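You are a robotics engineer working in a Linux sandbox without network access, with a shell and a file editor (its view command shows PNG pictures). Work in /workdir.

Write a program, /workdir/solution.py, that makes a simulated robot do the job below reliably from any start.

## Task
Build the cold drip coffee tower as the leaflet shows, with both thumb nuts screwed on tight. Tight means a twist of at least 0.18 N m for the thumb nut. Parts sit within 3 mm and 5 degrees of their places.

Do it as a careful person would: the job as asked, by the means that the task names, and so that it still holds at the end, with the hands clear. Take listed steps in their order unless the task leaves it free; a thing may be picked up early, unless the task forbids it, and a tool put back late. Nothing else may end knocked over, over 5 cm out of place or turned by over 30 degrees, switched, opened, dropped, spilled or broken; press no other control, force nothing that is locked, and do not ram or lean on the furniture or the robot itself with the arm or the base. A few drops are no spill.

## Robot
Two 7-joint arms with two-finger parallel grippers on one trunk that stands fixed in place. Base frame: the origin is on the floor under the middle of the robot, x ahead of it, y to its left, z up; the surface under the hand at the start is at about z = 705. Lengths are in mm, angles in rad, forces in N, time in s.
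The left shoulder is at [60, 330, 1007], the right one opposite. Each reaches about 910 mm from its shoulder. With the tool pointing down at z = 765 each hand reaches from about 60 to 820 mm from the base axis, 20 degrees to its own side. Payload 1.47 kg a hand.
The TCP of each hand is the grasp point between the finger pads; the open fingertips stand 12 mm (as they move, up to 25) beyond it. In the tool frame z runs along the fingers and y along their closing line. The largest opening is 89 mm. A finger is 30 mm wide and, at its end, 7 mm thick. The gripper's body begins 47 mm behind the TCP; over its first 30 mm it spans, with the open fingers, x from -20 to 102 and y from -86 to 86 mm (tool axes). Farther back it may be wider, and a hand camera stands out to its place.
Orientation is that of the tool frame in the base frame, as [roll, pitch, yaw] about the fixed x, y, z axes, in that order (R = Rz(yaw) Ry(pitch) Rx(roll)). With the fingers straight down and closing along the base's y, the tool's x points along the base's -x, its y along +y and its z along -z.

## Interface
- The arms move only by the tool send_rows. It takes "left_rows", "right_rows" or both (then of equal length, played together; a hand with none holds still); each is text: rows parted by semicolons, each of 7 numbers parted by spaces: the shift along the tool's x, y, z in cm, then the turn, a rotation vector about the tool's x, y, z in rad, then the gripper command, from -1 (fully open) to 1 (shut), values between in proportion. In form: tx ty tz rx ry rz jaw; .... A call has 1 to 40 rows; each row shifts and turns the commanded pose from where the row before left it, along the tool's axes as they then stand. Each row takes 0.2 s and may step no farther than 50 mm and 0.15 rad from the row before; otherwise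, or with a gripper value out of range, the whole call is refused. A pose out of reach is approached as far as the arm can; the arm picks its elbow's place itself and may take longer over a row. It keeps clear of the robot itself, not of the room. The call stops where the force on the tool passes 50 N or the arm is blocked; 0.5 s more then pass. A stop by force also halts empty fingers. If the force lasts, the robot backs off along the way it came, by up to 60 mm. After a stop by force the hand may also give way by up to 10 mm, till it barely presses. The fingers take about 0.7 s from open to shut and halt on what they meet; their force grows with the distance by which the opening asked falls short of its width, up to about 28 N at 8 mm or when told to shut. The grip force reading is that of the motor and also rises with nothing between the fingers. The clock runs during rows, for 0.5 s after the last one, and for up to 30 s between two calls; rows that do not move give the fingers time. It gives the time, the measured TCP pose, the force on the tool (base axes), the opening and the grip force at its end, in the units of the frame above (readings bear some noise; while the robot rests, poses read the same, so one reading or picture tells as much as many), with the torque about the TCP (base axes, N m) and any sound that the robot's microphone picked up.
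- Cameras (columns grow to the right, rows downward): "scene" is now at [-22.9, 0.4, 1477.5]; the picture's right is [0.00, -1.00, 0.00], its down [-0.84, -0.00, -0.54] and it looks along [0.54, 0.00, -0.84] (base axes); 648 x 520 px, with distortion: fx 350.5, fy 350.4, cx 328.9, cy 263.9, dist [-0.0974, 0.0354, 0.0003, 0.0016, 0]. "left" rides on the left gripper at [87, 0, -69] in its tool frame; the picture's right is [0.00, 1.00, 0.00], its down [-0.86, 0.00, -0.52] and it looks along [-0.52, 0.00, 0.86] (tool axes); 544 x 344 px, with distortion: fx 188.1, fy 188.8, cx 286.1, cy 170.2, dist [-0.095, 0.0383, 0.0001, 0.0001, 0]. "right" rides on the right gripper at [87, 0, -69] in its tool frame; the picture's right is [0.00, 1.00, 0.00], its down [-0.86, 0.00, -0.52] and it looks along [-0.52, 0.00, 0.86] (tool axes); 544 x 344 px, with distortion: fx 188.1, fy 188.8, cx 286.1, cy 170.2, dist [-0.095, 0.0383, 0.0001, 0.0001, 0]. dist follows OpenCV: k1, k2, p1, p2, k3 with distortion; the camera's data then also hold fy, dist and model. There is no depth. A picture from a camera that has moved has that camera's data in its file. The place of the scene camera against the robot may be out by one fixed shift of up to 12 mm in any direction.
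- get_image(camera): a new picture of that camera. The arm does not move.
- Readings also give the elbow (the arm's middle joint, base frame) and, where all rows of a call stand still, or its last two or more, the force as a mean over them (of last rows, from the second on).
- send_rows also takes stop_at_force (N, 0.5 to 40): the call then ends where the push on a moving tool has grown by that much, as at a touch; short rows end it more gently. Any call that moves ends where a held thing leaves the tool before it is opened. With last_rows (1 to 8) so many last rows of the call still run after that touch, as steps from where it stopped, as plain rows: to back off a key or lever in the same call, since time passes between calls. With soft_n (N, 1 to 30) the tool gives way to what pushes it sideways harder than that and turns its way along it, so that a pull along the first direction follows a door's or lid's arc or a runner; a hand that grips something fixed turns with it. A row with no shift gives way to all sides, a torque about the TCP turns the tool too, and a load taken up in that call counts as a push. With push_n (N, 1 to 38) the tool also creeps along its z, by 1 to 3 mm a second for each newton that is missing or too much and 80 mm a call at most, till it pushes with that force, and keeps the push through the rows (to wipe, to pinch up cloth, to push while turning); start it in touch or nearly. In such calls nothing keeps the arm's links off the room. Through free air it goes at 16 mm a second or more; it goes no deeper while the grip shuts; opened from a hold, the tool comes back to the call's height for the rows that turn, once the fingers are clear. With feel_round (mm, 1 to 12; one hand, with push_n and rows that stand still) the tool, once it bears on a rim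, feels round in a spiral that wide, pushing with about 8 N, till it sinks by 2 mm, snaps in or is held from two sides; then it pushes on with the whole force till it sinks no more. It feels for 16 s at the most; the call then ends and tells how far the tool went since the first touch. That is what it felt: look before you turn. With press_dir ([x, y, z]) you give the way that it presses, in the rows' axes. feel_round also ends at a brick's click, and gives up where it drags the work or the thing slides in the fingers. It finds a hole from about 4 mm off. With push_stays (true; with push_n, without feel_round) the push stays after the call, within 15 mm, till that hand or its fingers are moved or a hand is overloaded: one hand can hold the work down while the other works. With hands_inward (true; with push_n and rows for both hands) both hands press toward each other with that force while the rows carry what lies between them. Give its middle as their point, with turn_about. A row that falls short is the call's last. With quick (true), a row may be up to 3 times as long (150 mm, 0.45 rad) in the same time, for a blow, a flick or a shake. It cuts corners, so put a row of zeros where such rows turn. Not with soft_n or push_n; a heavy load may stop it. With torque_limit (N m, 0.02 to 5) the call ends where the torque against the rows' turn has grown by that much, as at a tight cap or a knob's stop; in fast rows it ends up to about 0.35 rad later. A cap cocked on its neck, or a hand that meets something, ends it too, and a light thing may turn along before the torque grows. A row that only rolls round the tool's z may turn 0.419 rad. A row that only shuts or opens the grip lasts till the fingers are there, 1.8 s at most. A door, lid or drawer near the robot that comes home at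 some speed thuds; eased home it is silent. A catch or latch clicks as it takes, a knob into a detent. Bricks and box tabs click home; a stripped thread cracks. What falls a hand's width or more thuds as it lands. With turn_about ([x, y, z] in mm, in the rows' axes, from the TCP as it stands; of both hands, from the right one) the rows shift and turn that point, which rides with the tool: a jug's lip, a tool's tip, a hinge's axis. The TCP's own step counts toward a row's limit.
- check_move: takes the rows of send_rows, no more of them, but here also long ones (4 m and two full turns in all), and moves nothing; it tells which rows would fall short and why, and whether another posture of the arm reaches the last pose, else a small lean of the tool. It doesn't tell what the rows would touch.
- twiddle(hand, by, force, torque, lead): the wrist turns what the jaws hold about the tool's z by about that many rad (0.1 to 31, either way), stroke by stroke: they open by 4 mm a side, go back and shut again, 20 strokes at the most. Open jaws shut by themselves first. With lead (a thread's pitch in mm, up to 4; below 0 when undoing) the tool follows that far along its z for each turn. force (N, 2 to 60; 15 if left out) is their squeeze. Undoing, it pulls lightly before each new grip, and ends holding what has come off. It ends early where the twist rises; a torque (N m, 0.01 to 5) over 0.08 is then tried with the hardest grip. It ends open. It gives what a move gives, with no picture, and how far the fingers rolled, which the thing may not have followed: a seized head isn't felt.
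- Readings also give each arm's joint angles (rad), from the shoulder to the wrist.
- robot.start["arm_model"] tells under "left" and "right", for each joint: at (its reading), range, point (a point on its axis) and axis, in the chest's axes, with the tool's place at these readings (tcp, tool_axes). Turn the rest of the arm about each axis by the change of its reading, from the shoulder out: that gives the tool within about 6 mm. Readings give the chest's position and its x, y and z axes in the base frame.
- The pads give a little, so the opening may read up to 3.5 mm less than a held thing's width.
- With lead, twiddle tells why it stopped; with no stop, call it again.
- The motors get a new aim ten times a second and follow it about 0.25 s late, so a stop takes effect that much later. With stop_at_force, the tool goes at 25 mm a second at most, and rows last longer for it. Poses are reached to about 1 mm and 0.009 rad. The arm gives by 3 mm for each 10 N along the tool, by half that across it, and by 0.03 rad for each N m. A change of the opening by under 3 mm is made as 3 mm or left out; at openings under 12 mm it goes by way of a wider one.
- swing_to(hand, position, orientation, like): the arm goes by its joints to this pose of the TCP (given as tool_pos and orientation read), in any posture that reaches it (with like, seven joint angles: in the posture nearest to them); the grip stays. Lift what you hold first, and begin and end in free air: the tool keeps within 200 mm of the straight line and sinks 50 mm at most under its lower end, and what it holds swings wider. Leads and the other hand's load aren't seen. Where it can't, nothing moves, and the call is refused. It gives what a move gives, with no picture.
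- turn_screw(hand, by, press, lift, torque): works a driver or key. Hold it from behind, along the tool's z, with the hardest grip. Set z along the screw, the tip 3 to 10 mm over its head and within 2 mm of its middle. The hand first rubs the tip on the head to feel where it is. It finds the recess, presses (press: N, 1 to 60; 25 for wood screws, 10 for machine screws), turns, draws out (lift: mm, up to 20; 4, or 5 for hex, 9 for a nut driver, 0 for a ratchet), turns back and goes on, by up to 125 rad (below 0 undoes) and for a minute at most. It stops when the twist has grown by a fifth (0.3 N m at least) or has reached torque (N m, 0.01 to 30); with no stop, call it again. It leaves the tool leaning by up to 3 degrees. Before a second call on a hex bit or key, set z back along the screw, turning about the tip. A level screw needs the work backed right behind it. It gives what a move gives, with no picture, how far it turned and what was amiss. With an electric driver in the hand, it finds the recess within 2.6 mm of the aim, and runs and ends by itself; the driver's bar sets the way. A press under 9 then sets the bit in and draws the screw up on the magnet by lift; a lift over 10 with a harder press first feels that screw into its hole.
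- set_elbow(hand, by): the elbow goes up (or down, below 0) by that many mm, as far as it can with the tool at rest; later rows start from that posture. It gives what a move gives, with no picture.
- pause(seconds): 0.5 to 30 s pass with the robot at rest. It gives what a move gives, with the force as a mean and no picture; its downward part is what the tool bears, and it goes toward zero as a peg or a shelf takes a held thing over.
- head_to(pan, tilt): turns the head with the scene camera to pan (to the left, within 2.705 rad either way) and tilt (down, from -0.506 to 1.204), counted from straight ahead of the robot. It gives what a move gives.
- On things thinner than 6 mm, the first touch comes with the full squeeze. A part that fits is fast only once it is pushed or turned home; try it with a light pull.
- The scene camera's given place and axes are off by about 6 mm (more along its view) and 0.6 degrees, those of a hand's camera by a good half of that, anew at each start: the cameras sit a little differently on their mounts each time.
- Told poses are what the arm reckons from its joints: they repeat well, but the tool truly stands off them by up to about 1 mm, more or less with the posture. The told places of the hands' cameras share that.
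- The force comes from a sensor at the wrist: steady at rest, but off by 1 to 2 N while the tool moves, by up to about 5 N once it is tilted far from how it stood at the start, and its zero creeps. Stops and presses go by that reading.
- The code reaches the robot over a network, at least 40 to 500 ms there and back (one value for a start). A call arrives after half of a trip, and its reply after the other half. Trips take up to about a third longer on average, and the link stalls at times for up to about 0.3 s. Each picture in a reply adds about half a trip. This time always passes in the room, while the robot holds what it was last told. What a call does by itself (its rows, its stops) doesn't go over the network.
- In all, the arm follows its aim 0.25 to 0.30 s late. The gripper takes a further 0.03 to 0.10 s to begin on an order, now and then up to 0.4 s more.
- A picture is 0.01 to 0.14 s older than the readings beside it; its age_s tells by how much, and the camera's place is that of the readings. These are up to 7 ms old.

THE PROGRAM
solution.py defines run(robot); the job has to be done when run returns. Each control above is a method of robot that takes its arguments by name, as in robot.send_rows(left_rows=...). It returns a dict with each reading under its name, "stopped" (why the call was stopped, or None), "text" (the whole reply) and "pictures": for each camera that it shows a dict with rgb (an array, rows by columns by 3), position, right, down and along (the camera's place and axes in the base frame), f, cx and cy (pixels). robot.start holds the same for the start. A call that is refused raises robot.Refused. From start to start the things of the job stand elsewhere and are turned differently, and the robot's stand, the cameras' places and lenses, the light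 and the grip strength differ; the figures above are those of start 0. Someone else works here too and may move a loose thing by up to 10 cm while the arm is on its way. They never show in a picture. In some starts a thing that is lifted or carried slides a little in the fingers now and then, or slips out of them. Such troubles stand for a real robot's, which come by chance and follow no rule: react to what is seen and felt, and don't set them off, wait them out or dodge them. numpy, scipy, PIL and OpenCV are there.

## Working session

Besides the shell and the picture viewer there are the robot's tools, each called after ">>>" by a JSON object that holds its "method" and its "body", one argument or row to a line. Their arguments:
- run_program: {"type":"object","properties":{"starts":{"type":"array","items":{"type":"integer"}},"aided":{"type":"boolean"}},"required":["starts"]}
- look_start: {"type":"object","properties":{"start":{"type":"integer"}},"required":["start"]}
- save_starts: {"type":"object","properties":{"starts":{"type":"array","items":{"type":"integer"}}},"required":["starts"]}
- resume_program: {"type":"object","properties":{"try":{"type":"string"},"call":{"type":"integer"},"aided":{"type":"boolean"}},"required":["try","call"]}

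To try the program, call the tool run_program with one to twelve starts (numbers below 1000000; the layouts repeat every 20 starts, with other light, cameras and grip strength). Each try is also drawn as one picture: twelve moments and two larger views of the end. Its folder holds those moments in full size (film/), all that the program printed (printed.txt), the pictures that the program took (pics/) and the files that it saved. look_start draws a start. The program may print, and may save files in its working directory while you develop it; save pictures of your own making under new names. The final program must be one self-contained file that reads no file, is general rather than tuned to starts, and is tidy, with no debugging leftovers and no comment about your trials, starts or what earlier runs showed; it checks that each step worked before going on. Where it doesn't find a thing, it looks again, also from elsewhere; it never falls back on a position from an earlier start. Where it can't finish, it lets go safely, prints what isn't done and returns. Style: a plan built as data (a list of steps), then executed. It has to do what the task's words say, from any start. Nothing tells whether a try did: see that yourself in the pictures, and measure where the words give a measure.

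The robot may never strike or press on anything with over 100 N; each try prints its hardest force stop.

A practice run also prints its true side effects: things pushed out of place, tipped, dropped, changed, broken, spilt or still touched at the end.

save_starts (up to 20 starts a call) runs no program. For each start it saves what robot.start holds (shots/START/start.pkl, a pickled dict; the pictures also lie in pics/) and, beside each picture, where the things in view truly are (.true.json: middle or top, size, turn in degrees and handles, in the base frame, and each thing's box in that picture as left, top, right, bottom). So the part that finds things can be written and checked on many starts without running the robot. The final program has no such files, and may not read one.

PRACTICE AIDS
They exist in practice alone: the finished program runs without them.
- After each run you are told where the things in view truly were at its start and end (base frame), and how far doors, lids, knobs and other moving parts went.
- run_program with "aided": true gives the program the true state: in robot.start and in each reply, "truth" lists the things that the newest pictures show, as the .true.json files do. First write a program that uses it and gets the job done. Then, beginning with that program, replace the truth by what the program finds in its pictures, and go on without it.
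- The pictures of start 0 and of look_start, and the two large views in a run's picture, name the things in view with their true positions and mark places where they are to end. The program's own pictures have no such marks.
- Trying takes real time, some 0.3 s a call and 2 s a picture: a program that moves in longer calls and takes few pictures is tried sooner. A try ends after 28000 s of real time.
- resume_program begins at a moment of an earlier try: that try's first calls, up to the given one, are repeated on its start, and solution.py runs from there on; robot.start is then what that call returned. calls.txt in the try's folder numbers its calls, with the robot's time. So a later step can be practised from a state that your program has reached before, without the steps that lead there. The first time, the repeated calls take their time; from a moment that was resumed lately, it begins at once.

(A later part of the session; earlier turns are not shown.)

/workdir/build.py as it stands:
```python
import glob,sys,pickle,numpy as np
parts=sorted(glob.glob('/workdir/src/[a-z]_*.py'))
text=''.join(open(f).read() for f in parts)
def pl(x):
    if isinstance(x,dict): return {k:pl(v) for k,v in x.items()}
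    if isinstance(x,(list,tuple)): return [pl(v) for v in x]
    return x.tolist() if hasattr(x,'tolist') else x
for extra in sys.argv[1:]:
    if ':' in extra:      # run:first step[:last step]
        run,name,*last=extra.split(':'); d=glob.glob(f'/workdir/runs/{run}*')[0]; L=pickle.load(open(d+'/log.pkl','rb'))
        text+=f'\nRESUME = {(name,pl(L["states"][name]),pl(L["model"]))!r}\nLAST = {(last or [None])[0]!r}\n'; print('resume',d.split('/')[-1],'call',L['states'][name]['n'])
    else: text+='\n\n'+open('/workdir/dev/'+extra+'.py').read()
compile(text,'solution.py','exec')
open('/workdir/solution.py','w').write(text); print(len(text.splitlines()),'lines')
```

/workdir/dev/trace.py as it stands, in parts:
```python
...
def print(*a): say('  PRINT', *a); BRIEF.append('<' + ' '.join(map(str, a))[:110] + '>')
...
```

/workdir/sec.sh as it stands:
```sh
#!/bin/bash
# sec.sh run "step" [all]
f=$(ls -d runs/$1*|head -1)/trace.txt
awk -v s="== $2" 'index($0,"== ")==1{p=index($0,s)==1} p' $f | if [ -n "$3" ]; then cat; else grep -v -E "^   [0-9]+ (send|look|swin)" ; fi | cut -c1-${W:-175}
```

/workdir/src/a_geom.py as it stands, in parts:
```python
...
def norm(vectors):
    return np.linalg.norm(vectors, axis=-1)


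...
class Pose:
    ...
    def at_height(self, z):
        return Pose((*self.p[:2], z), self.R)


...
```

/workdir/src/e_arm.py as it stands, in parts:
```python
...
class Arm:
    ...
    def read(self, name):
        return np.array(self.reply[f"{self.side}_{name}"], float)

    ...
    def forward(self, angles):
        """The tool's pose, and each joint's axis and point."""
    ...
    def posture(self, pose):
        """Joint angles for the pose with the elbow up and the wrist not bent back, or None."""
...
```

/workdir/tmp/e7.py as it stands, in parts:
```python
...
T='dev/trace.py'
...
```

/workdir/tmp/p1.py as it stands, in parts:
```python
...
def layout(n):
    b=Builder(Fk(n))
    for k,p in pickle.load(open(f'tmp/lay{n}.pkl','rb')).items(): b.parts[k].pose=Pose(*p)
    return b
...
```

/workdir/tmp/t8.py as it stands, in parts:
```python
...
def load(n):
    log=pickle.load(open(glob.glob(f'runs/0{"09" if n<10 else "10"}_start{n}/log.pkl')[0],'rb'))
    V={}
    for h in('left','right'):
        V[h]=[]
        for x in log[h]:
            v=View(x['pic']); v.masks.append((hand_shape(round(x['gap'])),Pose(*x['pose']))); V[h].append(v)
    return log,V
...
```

```bash
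cd /workdir; ls runs/*/log.pkl 2>/dev/null | wc -l; W=200 ./sec.sh 034_start138 "second short post" all | grep -v look | sed -e 's/j6.*el [0-9]*//' -e "s/{'stop_at_force': [0-9.]*}//" -e 's/stopped in.*//' -e 's/\[0. 0. 0.\] \[0. 0. 0.\] //' | awk '/lowered/{print prev " |" $0} /track|held|seat|placed|pick/{print} {prev=$0}' | cut -c1-165 | head -50
```

```text
33
  pick second short post right grip 0 [ 533.5 -402.2  708.1] y-6.6 t[ 0.  -0.1] tilt 0
  track second short post moved [-0.1 -0.  -0. ] [ 533.4 -402.2  708.1] y-7.1 t[ 0.  -0.1] true [-1.4  0.3  0.4] 0
  track second short post moved [-0.  -0.1  0. ] [ 533.4 -402.3  708.1] y-7.3 t[ 0.  -0.2] true [-1.4  0.5  0.4] 0
  track second short post moved [-0.2 -0.   0. ] [ 533.2 -402.4  708.1] y-7.4 t[ 0.  -0.3] true [-1.2  0.6  0.4] 0
  held d is [441.5  83.7 923.9] y93.1 t[-0.1 -0.1] 0.33 0.4  true [ -2.3   1.4 -23.4] 1
  seat d [-0.1 -0.2 -0. ] [441.3  84.4 865. ] y93.0 t[0. 0.] 
  held d [-0.1  4.  -2.3] [ 2.1  0.1 -0. ] is [440.8  88.4 897.2] y93.1 t[-0.  -2.1] 0.29 0.43 SLID true [ -1.8  -0.5 -20.6] 1
  seat d [ 0.4 -0.5 -0.1] [441.6  83.8 864.9] y92.9 t[0. 0.] 
  held d is [440.9  84.5 888.1] y93.0 t[ 0.4 -0.3] 0.37 0.39  true [ -2.3  -1.3 -20.6] 3
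  seat d [-0.2 -0.1 -0.1] [441.5  83.7 864.9] y92.7 t[0. 0.] 
   347 send r [440.7  83.5 966.2] F[-0.2  0.7  1.5] T[80. 10. 10.] gap 24.0    |  lowered to 22.2 for -5.0 STOP
  held d is [441.7  83.8 889.8] y93.0 t[0.2 0.1] 0.31 0.35  true [ -1.9  -1.9 -21.3] 2
   351 send r [439.7  83.6 966.4] F[-0.5  0.8  0.8] T[110. -80.  10.] gap 24.0    |  lowered to 22.4 for -5.0 STOP
  held d is [440.7  84.3 889.8] y93.0 t[ 0.1 -0. ] 0.32 0.34  true [ -1.8  -1.3 -21.3] 2
   357 send r [440.5  81.3 966.8] F[0.1 0.9 1.3] T[ 20. -30.   0.] gap 24.0    |  lowered to 22.7 for -5.0 STOP
  held d is [441.7  82.2 890. ] y93.0 t[ 0.1 -0. ] 0.32 0.35  true [ -2.8  -1.2 -20.5] 2
   361 send r [440.9  83.7 966.3] F[-0.6  0.6  1.2] T[ 80.  10. -10.] gap 24.0    |  lowered to 22.3 for -5.0 STOP
  held d [-0.2  1.   0.1] [ 0.3 -0.1  0. ] is [441.3  85.  890.8] y93.0 t[ 0.  -0.5] 0.36 0.39 SLID true [ -1.3  -2.5 -21.3] 2
   365 send r [441.5  82.3 966.5] F[-0.5  0.6  1.5] T[ 50. -30.   0.] gap 24.0    |  lowered to 22.7 for -5.0 STOP
  held d is [442.5  83.5 890.1] y93.0 t[ 0.  -0.5] 0.35 0.41  true [ -2.6  -2.  -20.6] 1
   369 send r [439.5  81.2 966.6] F[0.2 0.9 1.4] T[ 40. -60.   0.] gap 24.0    |  lowered to 22.8 for -5.0 STOP
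  held d is [440.8  82.3 890.5] y93.1 t[-0.1 -0.5] 0.35 0.36  true [ -2.7  -1.8 -21. ] 1
   373 send r [439.8  83.2 966.2] F[-0.2  0.6  1.3] T[100. -70.  10.] gap 24.0    |  lowered to 22.5 for -5.0 STOP
  held d is [440.9  84.5 890.2] y93.1 t[-0.1 -0.4] 0.39 0.41  true [ -1.8  -2.1 -20.7] 1
   377 send r [441.8  80.7 966.5] F[-0.6  0.7  1.6] T[ 70.  10. -10.] gap 24.0    |  lowered to 22.5 for -5.0 STOP
  held d is [442.2  82.4 890.5] y93.1 t[ 0.3 -0.3] 0.38 0.38  true [ -2.5  -1.2 -21. ] 1
   383 send r [442.7  83.7 966.1] F[-0.2  0.6  1.3] T[ 60. -10. -10.] gap 24.0    |  lowered to 22.3 for -5.0 STOP
  held d is [443.   85.1 890.8] y93.1 t[ 0.3 -0.3] 0.4 0.41  true [ -2.3  -1.9 -21.3] 1
   387 send r [439.6  82.9 966.4] F[0.1 0.7 1.9] T[ 60. -60.   0.] gap 24.0    |  lowered to 22.7 for -5.0 STOP
  held d is [439.9  84.3 889.4] y93.0 t[ 0.2 -0.4] 0.37 0.43  true [ -2.1  -1.9 -20.9] 1
   391 send r [440.6  79.8 966.6] F[-0.3  0.7  1.6] T[80. 40. 10.] gap 24.0    |  lowered to 22.8 for -5.0 STOP
  held d is [441.9  80.4 889.8] y93.1 t[-0.1 -0.3] 0.35 0.38  true [ -1.8  -1.2 -21.3] 1
   395 send r [441.2  84.1 965.8] F[-0.4 -0.3  1.2] T[ 40. -40.  10.] gap 24.0    |  lowered to 22.0 for -5.0 STOP
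  held d is [441.8  86.  890.5] y93.1 t[-0.1 -0.5] 0.39 0.4  true [ -1.8  -1.5 -21. ] 1
   399 send r [442.3  82.3 966.3] F[-0.4  0.6  1.1] T[100. -10.   0.] gap 24.0    |  lowered to 22.7 for -5.0 STOP
  held d is [443.5  83.3 890.1] y93.0 t[ 0.  -0.4] 0.39 0.45  true [ -2.5  -2.  -20.6] 1
   404 send r [438.9  81.  966.2] F[0.1 1.1 2.4] T[  50. -130.   10.] gap 24.0    |  lowered to 22.4 for -5.0 STOP
  held d [-0.1 -0.2 -9.8] [ 0.2 -0.  -0. ] is [438.9  82.3 880.8] y93.0 t[ 0.  -0.8] 0.38 0.46 SLID true [ -1.9  -0.5 -11.3] 0
   408 send r [439.9  82.  965.7] F[-0.4  0.5  1.3] T[ 10. -50.   0.] gap 24.0    |  lowered to 12.0 for -5.0 STOP
  held d is [439.7  83.4 879.1] y92.9 t[-0.1 -0.6] 0.43 0.45  true [ -1.6  -0.8 -10.6] 0
   412 send r [439.2  83.  965.8] F[0.1 0.1 1. ] T[-20.   0.  10.] gap 24.0    |  lowered to 12.3 for -5.0 STOP
  held d is [439.9  84.8 880. ] y92.9 t[ 0.3 -0.4] 0.44 0.46  true [ -2.2  -0.4 -11.5] 1
   416 send r [440.6  82.6 965.9] F[-0.3  0.4  1.1] T[ 30. -20.   0.] gap 24.0    |  lowered to 12.2 for -5.0 STOP
  held d [  0.    0.3 -11.1] [-0.4  0.  -0. ] is [440.9  84.4 868.4] y92.9 t[ 0.2 -0.4] 0.38 0.42 SLID true [-2.1 -2.   0.1] 0
   421 send r [441.3  83.5 965.8] F[-0.4  0.   1. ] T[-10. -20. -10.] gap 24.0    |  lowered to 0.9 for -5.0 STOP
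  placed [441.3  84.1 864.9] y93.2 t[ 0.1 -0. ] off [-0.2  0.5  0. ] [0.52] true [-2.4 -0.1  0.6] 0
```

```bash
cd /workdir; W=200 ./sec.sh 034_start139 "valve needle" all | grep -v look | sed -e 's/j6.*el [0-9]*//' -e "s/{'stop_at_force': [0-9.]*}//" -e 's/stopped in.*//' -e 's/\[0. 0. 0.\] \[0. 0. 0.\] //' | awk '/lowered/{print prev " |" $0} /track|held|seat|placed|pick/{print} {prev=$0}' | cut -c1-165 | head -30; echo; W=170 ./sec.sh 034_start138 "jug funnel" all | head -22 | sed -e 's/j6.*el [0-9]*//'
```

```text
  pick valve needle left grip 0 [487.6 246.9 706.5] y-14.9 t[-2.3  2.5] tilt 3
  track valve needle moved [ 1.  -1.1 -0. ] [488.5 245.8 706.4] y-14.9 t[-2.7  3.2] true [-3.5  1.4  2.8] 2
  track valve needle moved [-0.1  0.1 -0.2] [488.4 246.  706.2] y-14.9 t[-2.5  3. ] true [-3.5  1.6  2.9] 2
  track valve needle moved [-1.3  0.4 -0. ] [487.2 246.4 706.2] y-14.9 t[-1.7  2.7] true [-3.1  1.5  2.9] 2
  held d is [ 419.2   34.9 1089.5] y-24.6 t[-0.3  0.1] 0.48 0.48  true [-3.8  1.1  3.5] 4
  seat d [-0.   0.1 -0.2] [482.5   6.3 944.5] y-24.6 t[0. 0.] 
  held d is [ 482.1    6.2 1065. ] y-24.5 t[0.1 0. ] 0.46 0.46  true [-3.2  1.7  3. ] 4
  seat d [ 0.   0.  -0.1] [482.5   6.4 944.4] y-24.6 t[0. 0.] 
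  held d is [ 482.3    6.2 1052.6] y-24.5 t[0.1 0. ] 0.42 0.44  true [-3.4  1.8  3.4] 4
  seat d [ 0.2  0.5 -0.3] [482.8   6.9 944.1] y-24.6 t[0. 0.] 
   671 send l [ 477.     9.  1135.8] F[1.1 1.7 0.7] T[-190.  140. -130.] gap 13.6    |  lowered to 53.0 for -5.0 STOP
  held d is [ 483.7    5.7 1000. ] y-24.5 t[0.1 0. ] 0.44 0.46  true [-3.8  1.3  3. ] 4
   675 send l [ 476.3    9.1 1136.1] F[ 1.   1.8 -0.1] T[-220.   70. -130.] gap 13.6    |  lowered to 53.2 for -5.0 STOP
  held d is [ 483.     5.7 1000.1] y-24.5 t[0.1 0. ] 0.44 0.46  true [-3.1  1.3  2.9] 4
   679 send l [ 477.9    7.5 1110.3] F[ 1.4  1.5 -1.1] T[-340.   20. -160.] gap 13.6    |  lowered to 27.4 for -5.0 STOP
  held d is [484.8   4.9 975. ] y-24.6 t[ 0.1 -0.2] 0.5 0.5  true [-2.9  1.4  3. ] 4
   683 send l [ 477.     7.3 1109.9] F[1.3 1.6 0.1] T[-250.  -10. -140.] gap 13.6    |  lowered to 27.0 for -5.0 STOP
  held d is [483.3   5.  974.7] y-24.6 t[ 0.1 -0.3] 0.53 0.54  true [-3.4  1.3  3.3] 4
   687 send l [ 477.2    6.7 1108.7] F[ 1.4  1.8 -0.2] T[-230.  -10. -140.] gap 13.6    |  lowered to 25.7 for -5.0 STOP
  held d is [484.1   4.  974.4] y-24.6 t[ 0.1 -0.2] 0.51 0.52  true [-2.2  1.3  3.6] 4
   691 send l [ 478.5    7.9 1080.5] F[0.9 1.6 0.2] T[-220.    0. -120.] gap 13.6    |  lowered to -2.6 for -5.0 STOP
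  placed [484.6   5.3 943.9] y-24.6 t[ 0.3 -0.1] off [ 1.9 -1.6 -0.1] [0.38] true [-1.   0.9  1.1] 1

== jug funnel at call 73
  pick jug funnel left grip 0 [342.8 192.6 709.7] y-30.0 t[ 0. -0.] tilt 0
   74 send l [440.6  17.6 884.8] F[ 0.5  0.1 -0.6] T[-20. -20. -30.] gap 88.8    
   75 send l [337.5 195.6 885.2] F[-0.3 -0.6  0. ] T[ 60. -80.  20.] gap 88.8    
   76 send l [337.3 195.7 885.2] F[-0.5 -0.4  0.1] T[ 60. -80.  20.] gap 88.8    
   77 send l [337.4 195.7 885.2] F[-0.3 -0.4  0.1] T[ 60. -60.  10.] gap 70.1    
   78 look
  stays True [0.48] 0.48
  track jug funnel moved [-0.1  0.1  0. ] [342.7 192.7 709.7] y-30.0 t[ 0. -0.] true [-1.7  0.3 -0.7] 0
   79 send l [337.4 195.7 884.2] F[-0.4 -0.5  0.1] T[ 70. -70.  20.] gap 70.1  {'stop_at_force': 6}  
   80 look
  stays True [0.5] 0.5
  track jug funnel moved [-0. -0.  0.] [342.7 192.7 709.7] y-30.0 t[ 0.  -0.1] true [-1.7  0.3 -0.7] 0
   81 send l [337.5 195.7 884.3] F[-0.3 -0.5  0. ] T[ 80. -60.  20.] gap 70.1  {'stop_at_force': 6}  
   82 look
  track jug funnel moved [-0.1 -0.   0. ] [342.6 192.7 709.7] y-29.9 t[ 0.1 -0.1] true [-1.6  0.4 -0.7] 0
   83 send l [337.5 195.7 884. ] F[-0.2 -0.4 -0.8] T[  30. -100.   10.] gap 0.0    
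  PRINT jug funnel: the fingers did not close on the jug funnel
  find_again jug funnel [342.6 192.6 719.7]
   84 send l [337.4 195.7 884. ] F[ 0.  -0.7 -0.5] T[ 60. -60.  20.] gap 70.1    
   85 send l [337.1 196.1 945. ] F[ 0.2 -0.5 -0.6] T[ 30. -50. -10.] gap 70.1    
   86 send l [313.6 262.4 945. ] F[-0.2 -0.7  0. ] T[100. -50.  30.] gap 70.1    
```

```bash
cd /workdir; sed -n '73,77p' runs/034_start138/calls.txt | cut -c1-420; grep -E "^   (7[0-9]|8[0-9]|9[0-9]) (send|swin)" runs/034_start138/trace.txt | sed -e 's/F\[.*gap/gap/' | cut -c1-110; grep -A3 "found again" runs/034_start138/trace.txt | head -3; ls -la runs/*/log.pkl | awk '{print $5/1e6, $9}' | tail -12
```

```text
73 133.1 s get_image
74 135.0 s send_rows
75 137.0 s send_rows
76 137.9 s send_rows
77 139.4 s send_rows
   70 send l [440.5  16.6 812.3] gap 62.1 j6 -0.1 el 1279   
   71 send l [439.9  16.9 856.9] gap 62.1 j6 0.0 el 1293   
   72 send l [440.   17.  856.8] gap 88.8 j6 0.0 el 1293   
   74 send l [440.6  17.6 884.8] gap 88.8 j6 0.1 el 1298   
   75 send l [337.5 195.6 885.2] gap 88.8 j6 0.3 el 1242   
   76 send l [337.3 195.7 885.2] gap 88.8 j6 0.3 el 1242   
   77 send l [337.4 195.7 885.2] gap 70.1 j6 0.3 el 1242   
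   79 send l [337.4 195.7 884.2] gap 70.1 j6 0.3 el 1243 {'stop_at_force': 6}  
   81 send l [337.5 195.7 884.3] gap 70.1 j6 0.3 el 1243 {'stop_at_force': 6}  
   83 send l [337.5 195.7 884. ] gap 0.0 j6 0.3 el 1243   
   84 send l [337.4 195.7 884. ] gap 70.1 j6 0.3 el 1243   
   85 send l [337.1 196.1 945. ] gap 70.1 j6 0.6 el 1200   
   86 send l [313.6 262.4 945. ] gap 70.1 j6 1.0 el 1164   
   88 send l [311.9 122.5 945.1] gap 70.1 j6 0.9 el 1213   
   90 send l [301.1 193.6 945. ] gap 70.1 j6 1.0 el 1174   
   92 send l [ 379.8  414.5 1090.9] gap 70.1 j6 1.3 el 1273   
   93 swin l [ 380.1  415.3 1089.4] gap 70.1 j6 1.3 el 1274   
   94 send r [335.5 188.4 870.4] gap 88.8 j6 0.1 el 1239   
   95 send r [335.7 188.5 838.1] gap 88.8 j6 0.0 el 1225   
   96 send r [335.5 188.5 838. ] gap 70.1 j6 0.0 el 1225   
   98 send r [335.  188.9 768.7] gap 70.1 j6 -0.1 el 1190 {'stop_at_force': 6}  
  found again [342.4 192.6 708.8] y-0.0 t[1.3 0.7] tilt 1 true [-1.6  0.3  0.2] 0
  pick jug funnel right grip 1 [342.4 192.6 708.8] y30.0 t[1.3 0.7] tilt 1
   92 send l [ 379.8  414.5 1090.9] F[ 0.1 -0.7 -0.4] T[100. -10.   0.] gap 70.1 j6 1.3 el 1273   
12.2928 runs/010_start17/log.pkl
12.2928 runs/010_start18/log.pkl
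12.2928 runs/010_start19/log.pkl
15.8339 runs/011_start1/log.pkl
37.8629 runs/014_start1/log.pkl
27.7002 runs/015_start1/log.pkl
20.9169 runs/024_start2/log.pkl
26.5645 runs/024_start3/log.pkl
18.6577 runs/024_start4/log.pkl
2.26663 runs/024_start7/log.pkl
6.22009 runs/028_start111/log.pkl
9.04703 runs/029_start109/log.pkl
```

```bash
cd /workdir; cp solution.py tmp/sol_034.py; cat > solution.py <<'EOF'
import numpy as np
def run(robot):
    np.set_printoptions(precision=2, suppress=True, linewidth=200)
    s = robot.start
    print(np.array(s['left_joint angles']), s['left_tool_pos'], s['left_orientation'], s['left_elbow'])
    print(s.get('text', '')[-400:])
    rows = '-2 0 3.464 0 0 0 -1;' * 3 + '0 0 0 0 0 0 -1'
    r = robot.check_move(left_rows=rows); print({k: v for k, v in r.items() if k in ('text', 'stopped')}, list(r))
    r = robot.send_rows(left_rows=rows); print(r['stopped'], '|', ' | '.join(l for l in r['text'].splitlines() if not l.startswith(('right', 'chest', 'head')))); print(list(r))
EOF
```

```text
(no output)
```

>>> {"method": "resume_program", "body": {
  "try": "034_start138",
  "call": 75
}}

```text
start 138: the program ran to its end; ended at 138 s after 2 calls; force stops 0; side effects: none; picture: runs/035_start138/film.png
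truly, at the start (base frame, mm): tower base middle [442.0, 15.0, 717.0], turned -87.0 degrees; long post middle [553.0, -193.0, 792.0], turned -96.0 degrees; short post middle [539.0, -332.0, 762.0], turned -96.0 degrees; long post middle [546.0, -263.0, 792.0], turned -96.0 degrees; short post middle [532.0, -402.0, 762.0], turned -96.0 degrees; drip jug middle [524.0, 199.0, 749.0], turned -86.0 degrees; jug funnel middle [341.0, 193.0, 719.0], turned -86.0 degrees; cup shelf middle [309.0, -240.0, 721.0], turned 117.0 degrees; grounds cup middle [521.0, 301.0, 741.0], turned -86.0 degrees; sieve disc middle [421.0, 344.0, 734.0], turned -86.0 degrees; cup lid middle [334.0, 288.0, 719.0], turned -86.0 degrees; flask shelf middle [467.0, -250.0, 723.0], turned -96.0 degrees; water flask middle [510.0, 402.0, 761.0], turned -86.0 degrees; valve needle middle [430.0, 245.0, 775.0], turned -86.0 degrees; flask lid middle [328.0, 382.0, 719.0], turned -86.0 degrees; thumb nut middle [368.0, -380.0, 718.0], turned -96.0 degrees
truly, at the end (base frame, mm): tower base middle [442.0, 15.0, 717.0], turned -87.0 degrees; long post middle [553.0, -193.0, 792.0], turned -96.0 degrees; short post middle [539.0, -332.0, 762.0], turned -96.0 degrees; long post middle [546.0, -263.0, 792.0], turned -96.0 degrees; short post middle [532.0, -402.0, 762.0], turned -96.0 degrees; drip jug middle [443.0, 14.0, 763.0], turned -98.0 degrees; jug funnel middle [341.0, 193.0, 719.0], turned -86.0 degrees; cup shelf middle [309.0, -240.0, 721.0], turned 117.0 degrees; grounds cup middle [521.0, 301.0, 741.0], turned -86.0 degrees; sieve disc middle [421.0, 344.0, 734.0], turned -86.0 degrees; cup lid middle [334.0, 288.0, 719.0], turned -86.0 degrees; flask shelf middle [467.0, -250.0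, 723.0], turned -96.0 degrees; water flask middle [510.0, 402.0, 761.0], turned -86.0 degrees; valve needle middle [430.0, 245.0, 775.0], turned -86.0 degrees; flask lid middle [328.0, 382.0, 719.0], turned -86.0 degrees; thumb nut middle [368.0, -380.0, 718.0], turned -96.0 degrees
[ 0.34 -0.83  0.26  3.15  0.57  0.32 -0.45] [337.6, 195.7, 885.2] [-3.14, -0.527, -0.525] [-115.8, 377.9, 1242.1]
]
right_ft_torque: [-0.01, -0.02, -0.01]
right_finger_gap: 88.8
right_grip_force: 0.1
right_joint angles: [-0.183, -0.667, -0.009, 2.318, 0.03, 1.319, -0.194]
right_elbow: [-78.2, -304.9, 1270.1]
left joints allow a turn about the tool's z of: [2.793, 0.0]
chest position: [0.1, 0.1, 1007.0]
chest axes: [[1.0, 0.0001, 0.0], [-0.0001, 1.0, 0.0001], [0.0, -0.0001, 1.0]]
head pan, tilt: [0.063, 1.044]
{'stopped': None, 'text': "left hand would fall short: row 1, 2, 3 (row 1: the arm would meet the robot's body; short by 39.0 mm and 0.0 rad; another posture of the arm reaches the last pose)"} ['stopped', 'text', 'left hand would fall short', 'pictures']
None | clock: 138.0 | left_tool_pos: [337.1, 195.7, 883.2] | left_orientation: [3.142, -0.527, -0.525] | left_wrist_force: [-0.1, -1.0, -0.1] | left_ft_torque: [0.13, -0.06, 0.05] | left_finger_gap: 88.8 | left_grip_force: 0.0 | left_joint angles: [0.346, -0.82, 0.26, 3.152, 0.571, 0.304, -0.454] | left_elbow: [-114.0, 378.1, 1244.0] | left hand out of reach, approached as far as the arm can: row 1 (row 1: the arm would meet the robot's body; short by 39.0 mm and 0.0 rad) | left joints allow a turn about the tool's z of: [2.793, 0.0]
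['stopped', 'text', 'clock', 'left_tool_pos', 'left_orientation', 'left_wrist_force', 'left_ft_torque', 'left_finger_gap', 'left_grip_force', 'left_joint angles', 'left_elbow', 'left hand out of reach, approached as far as the arm can', 'right_tool_pos', 'right_orientation', 'right_wrist_force', 'right_ft_torque', 'right_finger_gap', 'right_grip_force', 'right_joint angles', 'right_elbow', "left joints allow a turn about the tool's z of", 'chest position', 'chest axes', 'head pan, tilt', 'pictures']
```

```bash
cd /workdir; python3 - <<'EOF'
import pickle,numpy as np
np.set_printoptions(precision=2,suppress=True)
s=pickle.load(open('shots/18/start.pkl','rb'))
for side in ('left','right'): print(np.array(s['arm_model'][side]['range']).T)
EOF
cat ed.py; cat tmp/p3.py; cat dev/drops.py
```

```text
[[-3.05 -2.02 -3.05 -0.05 -3.05 -1.66 -3.05]
 [ 3.05  2.06  3.05  3.16  3.05  3.11  3.05]]
[[-3.05 -2.02 -3.05 -0.05 -3.05 -1.66 -3.05]
 [ 3.05  2.06  3.05  3.16  3.05  3.11  3.05]]
def sub(path, old, new, count=1):
    path='/workdir/'+path
    t=open(path).read(); assert old in t, (path, old); open(path,'w').write(t.replace(old,new) if count==0 else t.replace(old,new,count))
def between(path, a, b, new):
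    path='/workdir/'+path
    t=open(path).read(); i=t.index(a); j=t.index(b,i) if b else len(t); open(path,'w').write(t[:i]+new+t[j:])
A,B,C,D,E_,F,G=['src/'+n for n in ('a_geom.py','b_parts.py','c_vision.py','d_search.py','e_arm.py','f_bench.py','g_job.py')]
exec(open('/workdir/tmp/p1.py').read().split("if __name__")[0])
class Got(Exception): pass
def pk(s,part,arm,grip,taken): raise Got(f'{arm.side[0]}{[*part.kind.grips,*part.kind.shifts].index(grip)}')
Builder.pick=pk
res={}
for n in map(int,sys.argv[1:]):
    rng=np.random.default_rng(n); b=layout(n)
    for step in PLAN:
        p=b.parts[step.name]; home=p.pose
        for rep in range(2 if len(p.kind.tips)>1 else 0):
            for _ in range(100):
                yaw=rng.uniform(-np.pi,np.pi); r=rng.uniform(30,90); a=yaw+rng.normal(0,.5)
                P=upright((*(home.p[:2]+r*np.array([np.cos(a),np.sin(a)])),b.base.pose.p[2]+4),yaw)@p.kind.shape.resting(p.kind.tips[-1])
                if all(o.kind.shape.distance(o.pose.local(P.place(p.kind.shape.points))).min()>2 for o in b.known([p])): break
            p.pose=P; t0=time.time(); c=b.choose_for(step,P)
            if c: r=f'{c[0].side[0]}{p.kind.grips.index(c[1])}'
            else:
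                try: b.relay(p,step)
                except Got as e: r='R'+str(e)
                except Trouble: r=f'X({n},{yaw/DEG:.0f})'
            res.setdefault(step.name,[]).append(r+('!' if time.time()-t0>15 else ''))
        put(b,step)
for k,v in res.items(): print(f'{k:18s}',' '.join(v))

def _drop_test(b, step, attempt):
    part = b.parts[step.name]; _state(b, step)
    try:
        if not part.pose: b.find_again(part)
        c = b.choose(part, part.pose, part.pose, 80)
        if not c or part.pose.tilt > .4: return BRIEF.append(step.name + ' skipped')
        b.pick(part, *c); arm = b.active; start = part.middle
        arm.go(arm.pose.moved(UP * DROP)); arm.holds = None; part.pose = arm.pose @ arm.held; part.lose()
        arm.open_to(arm.grip.width + 4); time.sleep(1.5)
        b.find_again(part)
        BRIEF.append(f"\n{step.name} tilt {part.pose.tilt / DEG:.0f} d {norm((part.middle - start)[:2]):.0f} true {truth_off(b, part)} take {bool(b.choose(part, part.pose, part.pose, 80))}")
    except Trouble as e:
        BRIEF.append(f"\n{step.name}: {e}")
        if b.active.holds: b.release(b.active)
DROP = 110
Builder.perform = _drop_test
```

```bash
cd /workdir; python3 build.py; cat tmp/p1.py; cat > tmp/c1.py <<'EOF'
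exec(open('/workdir/tmp/p1.py').read().split("if __name__")[0])
b=layout(18); a=b.arms[0]
q=np.array([0.346,-0.82,0.26,3.152,0.571,0.304,-0.454]); T,ax,pt=a.forward(q); print(T.p, norm(pt[4]-a.shoulder), pt.round(0), a.posture(T))
for z in (850,780,750,950,1050):
    P=T.at_height(z); q=a.posture(P); print(z,None if q is None else (q.round(2), norm(a.forward(q)[2][4]-a.shoulder).round()))
EOF
OMP_NUM_THREADS=1 python3 tmp/c1.py
```

```text
1427 lines
exec(open('/workdir/dv.py').read())
class Fk:
    def __init__(s,n): s.start=pickle.load(open(f'shots/{n}/start.pkl','rb'))
def layout(n):
    b=Builder(Fk(n))
    for k,p in pickle.load(open(f'tmp/lay{n}.pkl','rb')).items(): b.parts[k].pose=Pose(*p)
    return b
def put(b,step):
    p=b.parts[step.name]; p.pose=b.seat_of(step); p.placed=True
if __name__=='__main__':
  for n in map(int,sys.argv[1:]):
    b=layout(n); out=[]; t0=time.time()
    for step in PLAN:
        p=b.parts[step.name]; c=b.choose_for(step,p.pose)
        if c:
            arm,g,tk=c; cost,pt=b.stance(arm,p,g,b.seat_of(step),step.depth+45)
            room=min(b.clearance((tk@g.tool).moved(UP*u),g.width+14,[p]) for u in (0,25,50,80))
            out.append(f'{arm.side[0]}{p.kind.grips.index(g)}:{tk.yaw/DEG:.0f}>{pt.yaw/DEG:.0f}'+(f'[{room:.0f}]' if room<10 else ''))
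        else: out.append(step.name+' NONE')
        put(b,step)
    print(n,f'{time.time()-t0:.0f}s',' '.join(out))
[337.21 195.95 883.12] 136.14166039134767 [[  60.  330. 1007.]
 [  60.  330. 1007.]
 [-142.  403. 1207.]
 [-114.  378. 1244.]
 [ 162.  259. 1062.]
 [ 162.  259. 1062.]
 [ 272.  234. 1013.]] None
850 None
780 (array([-0.01, -0.11,  0.58,  2.79,  2.75,  0.09, -2.69]), np.float64(243.0))
750 (array([-0.95, -0.38,  1.69,  2.86,  2.49,  0.36, -2.14]), np.float64(224.0))
950 None
1050 (array([ 0.43, -1.07, -0.01,  2.77,  0.05,  0.91, -0.12]), np.float64(249.0))
```

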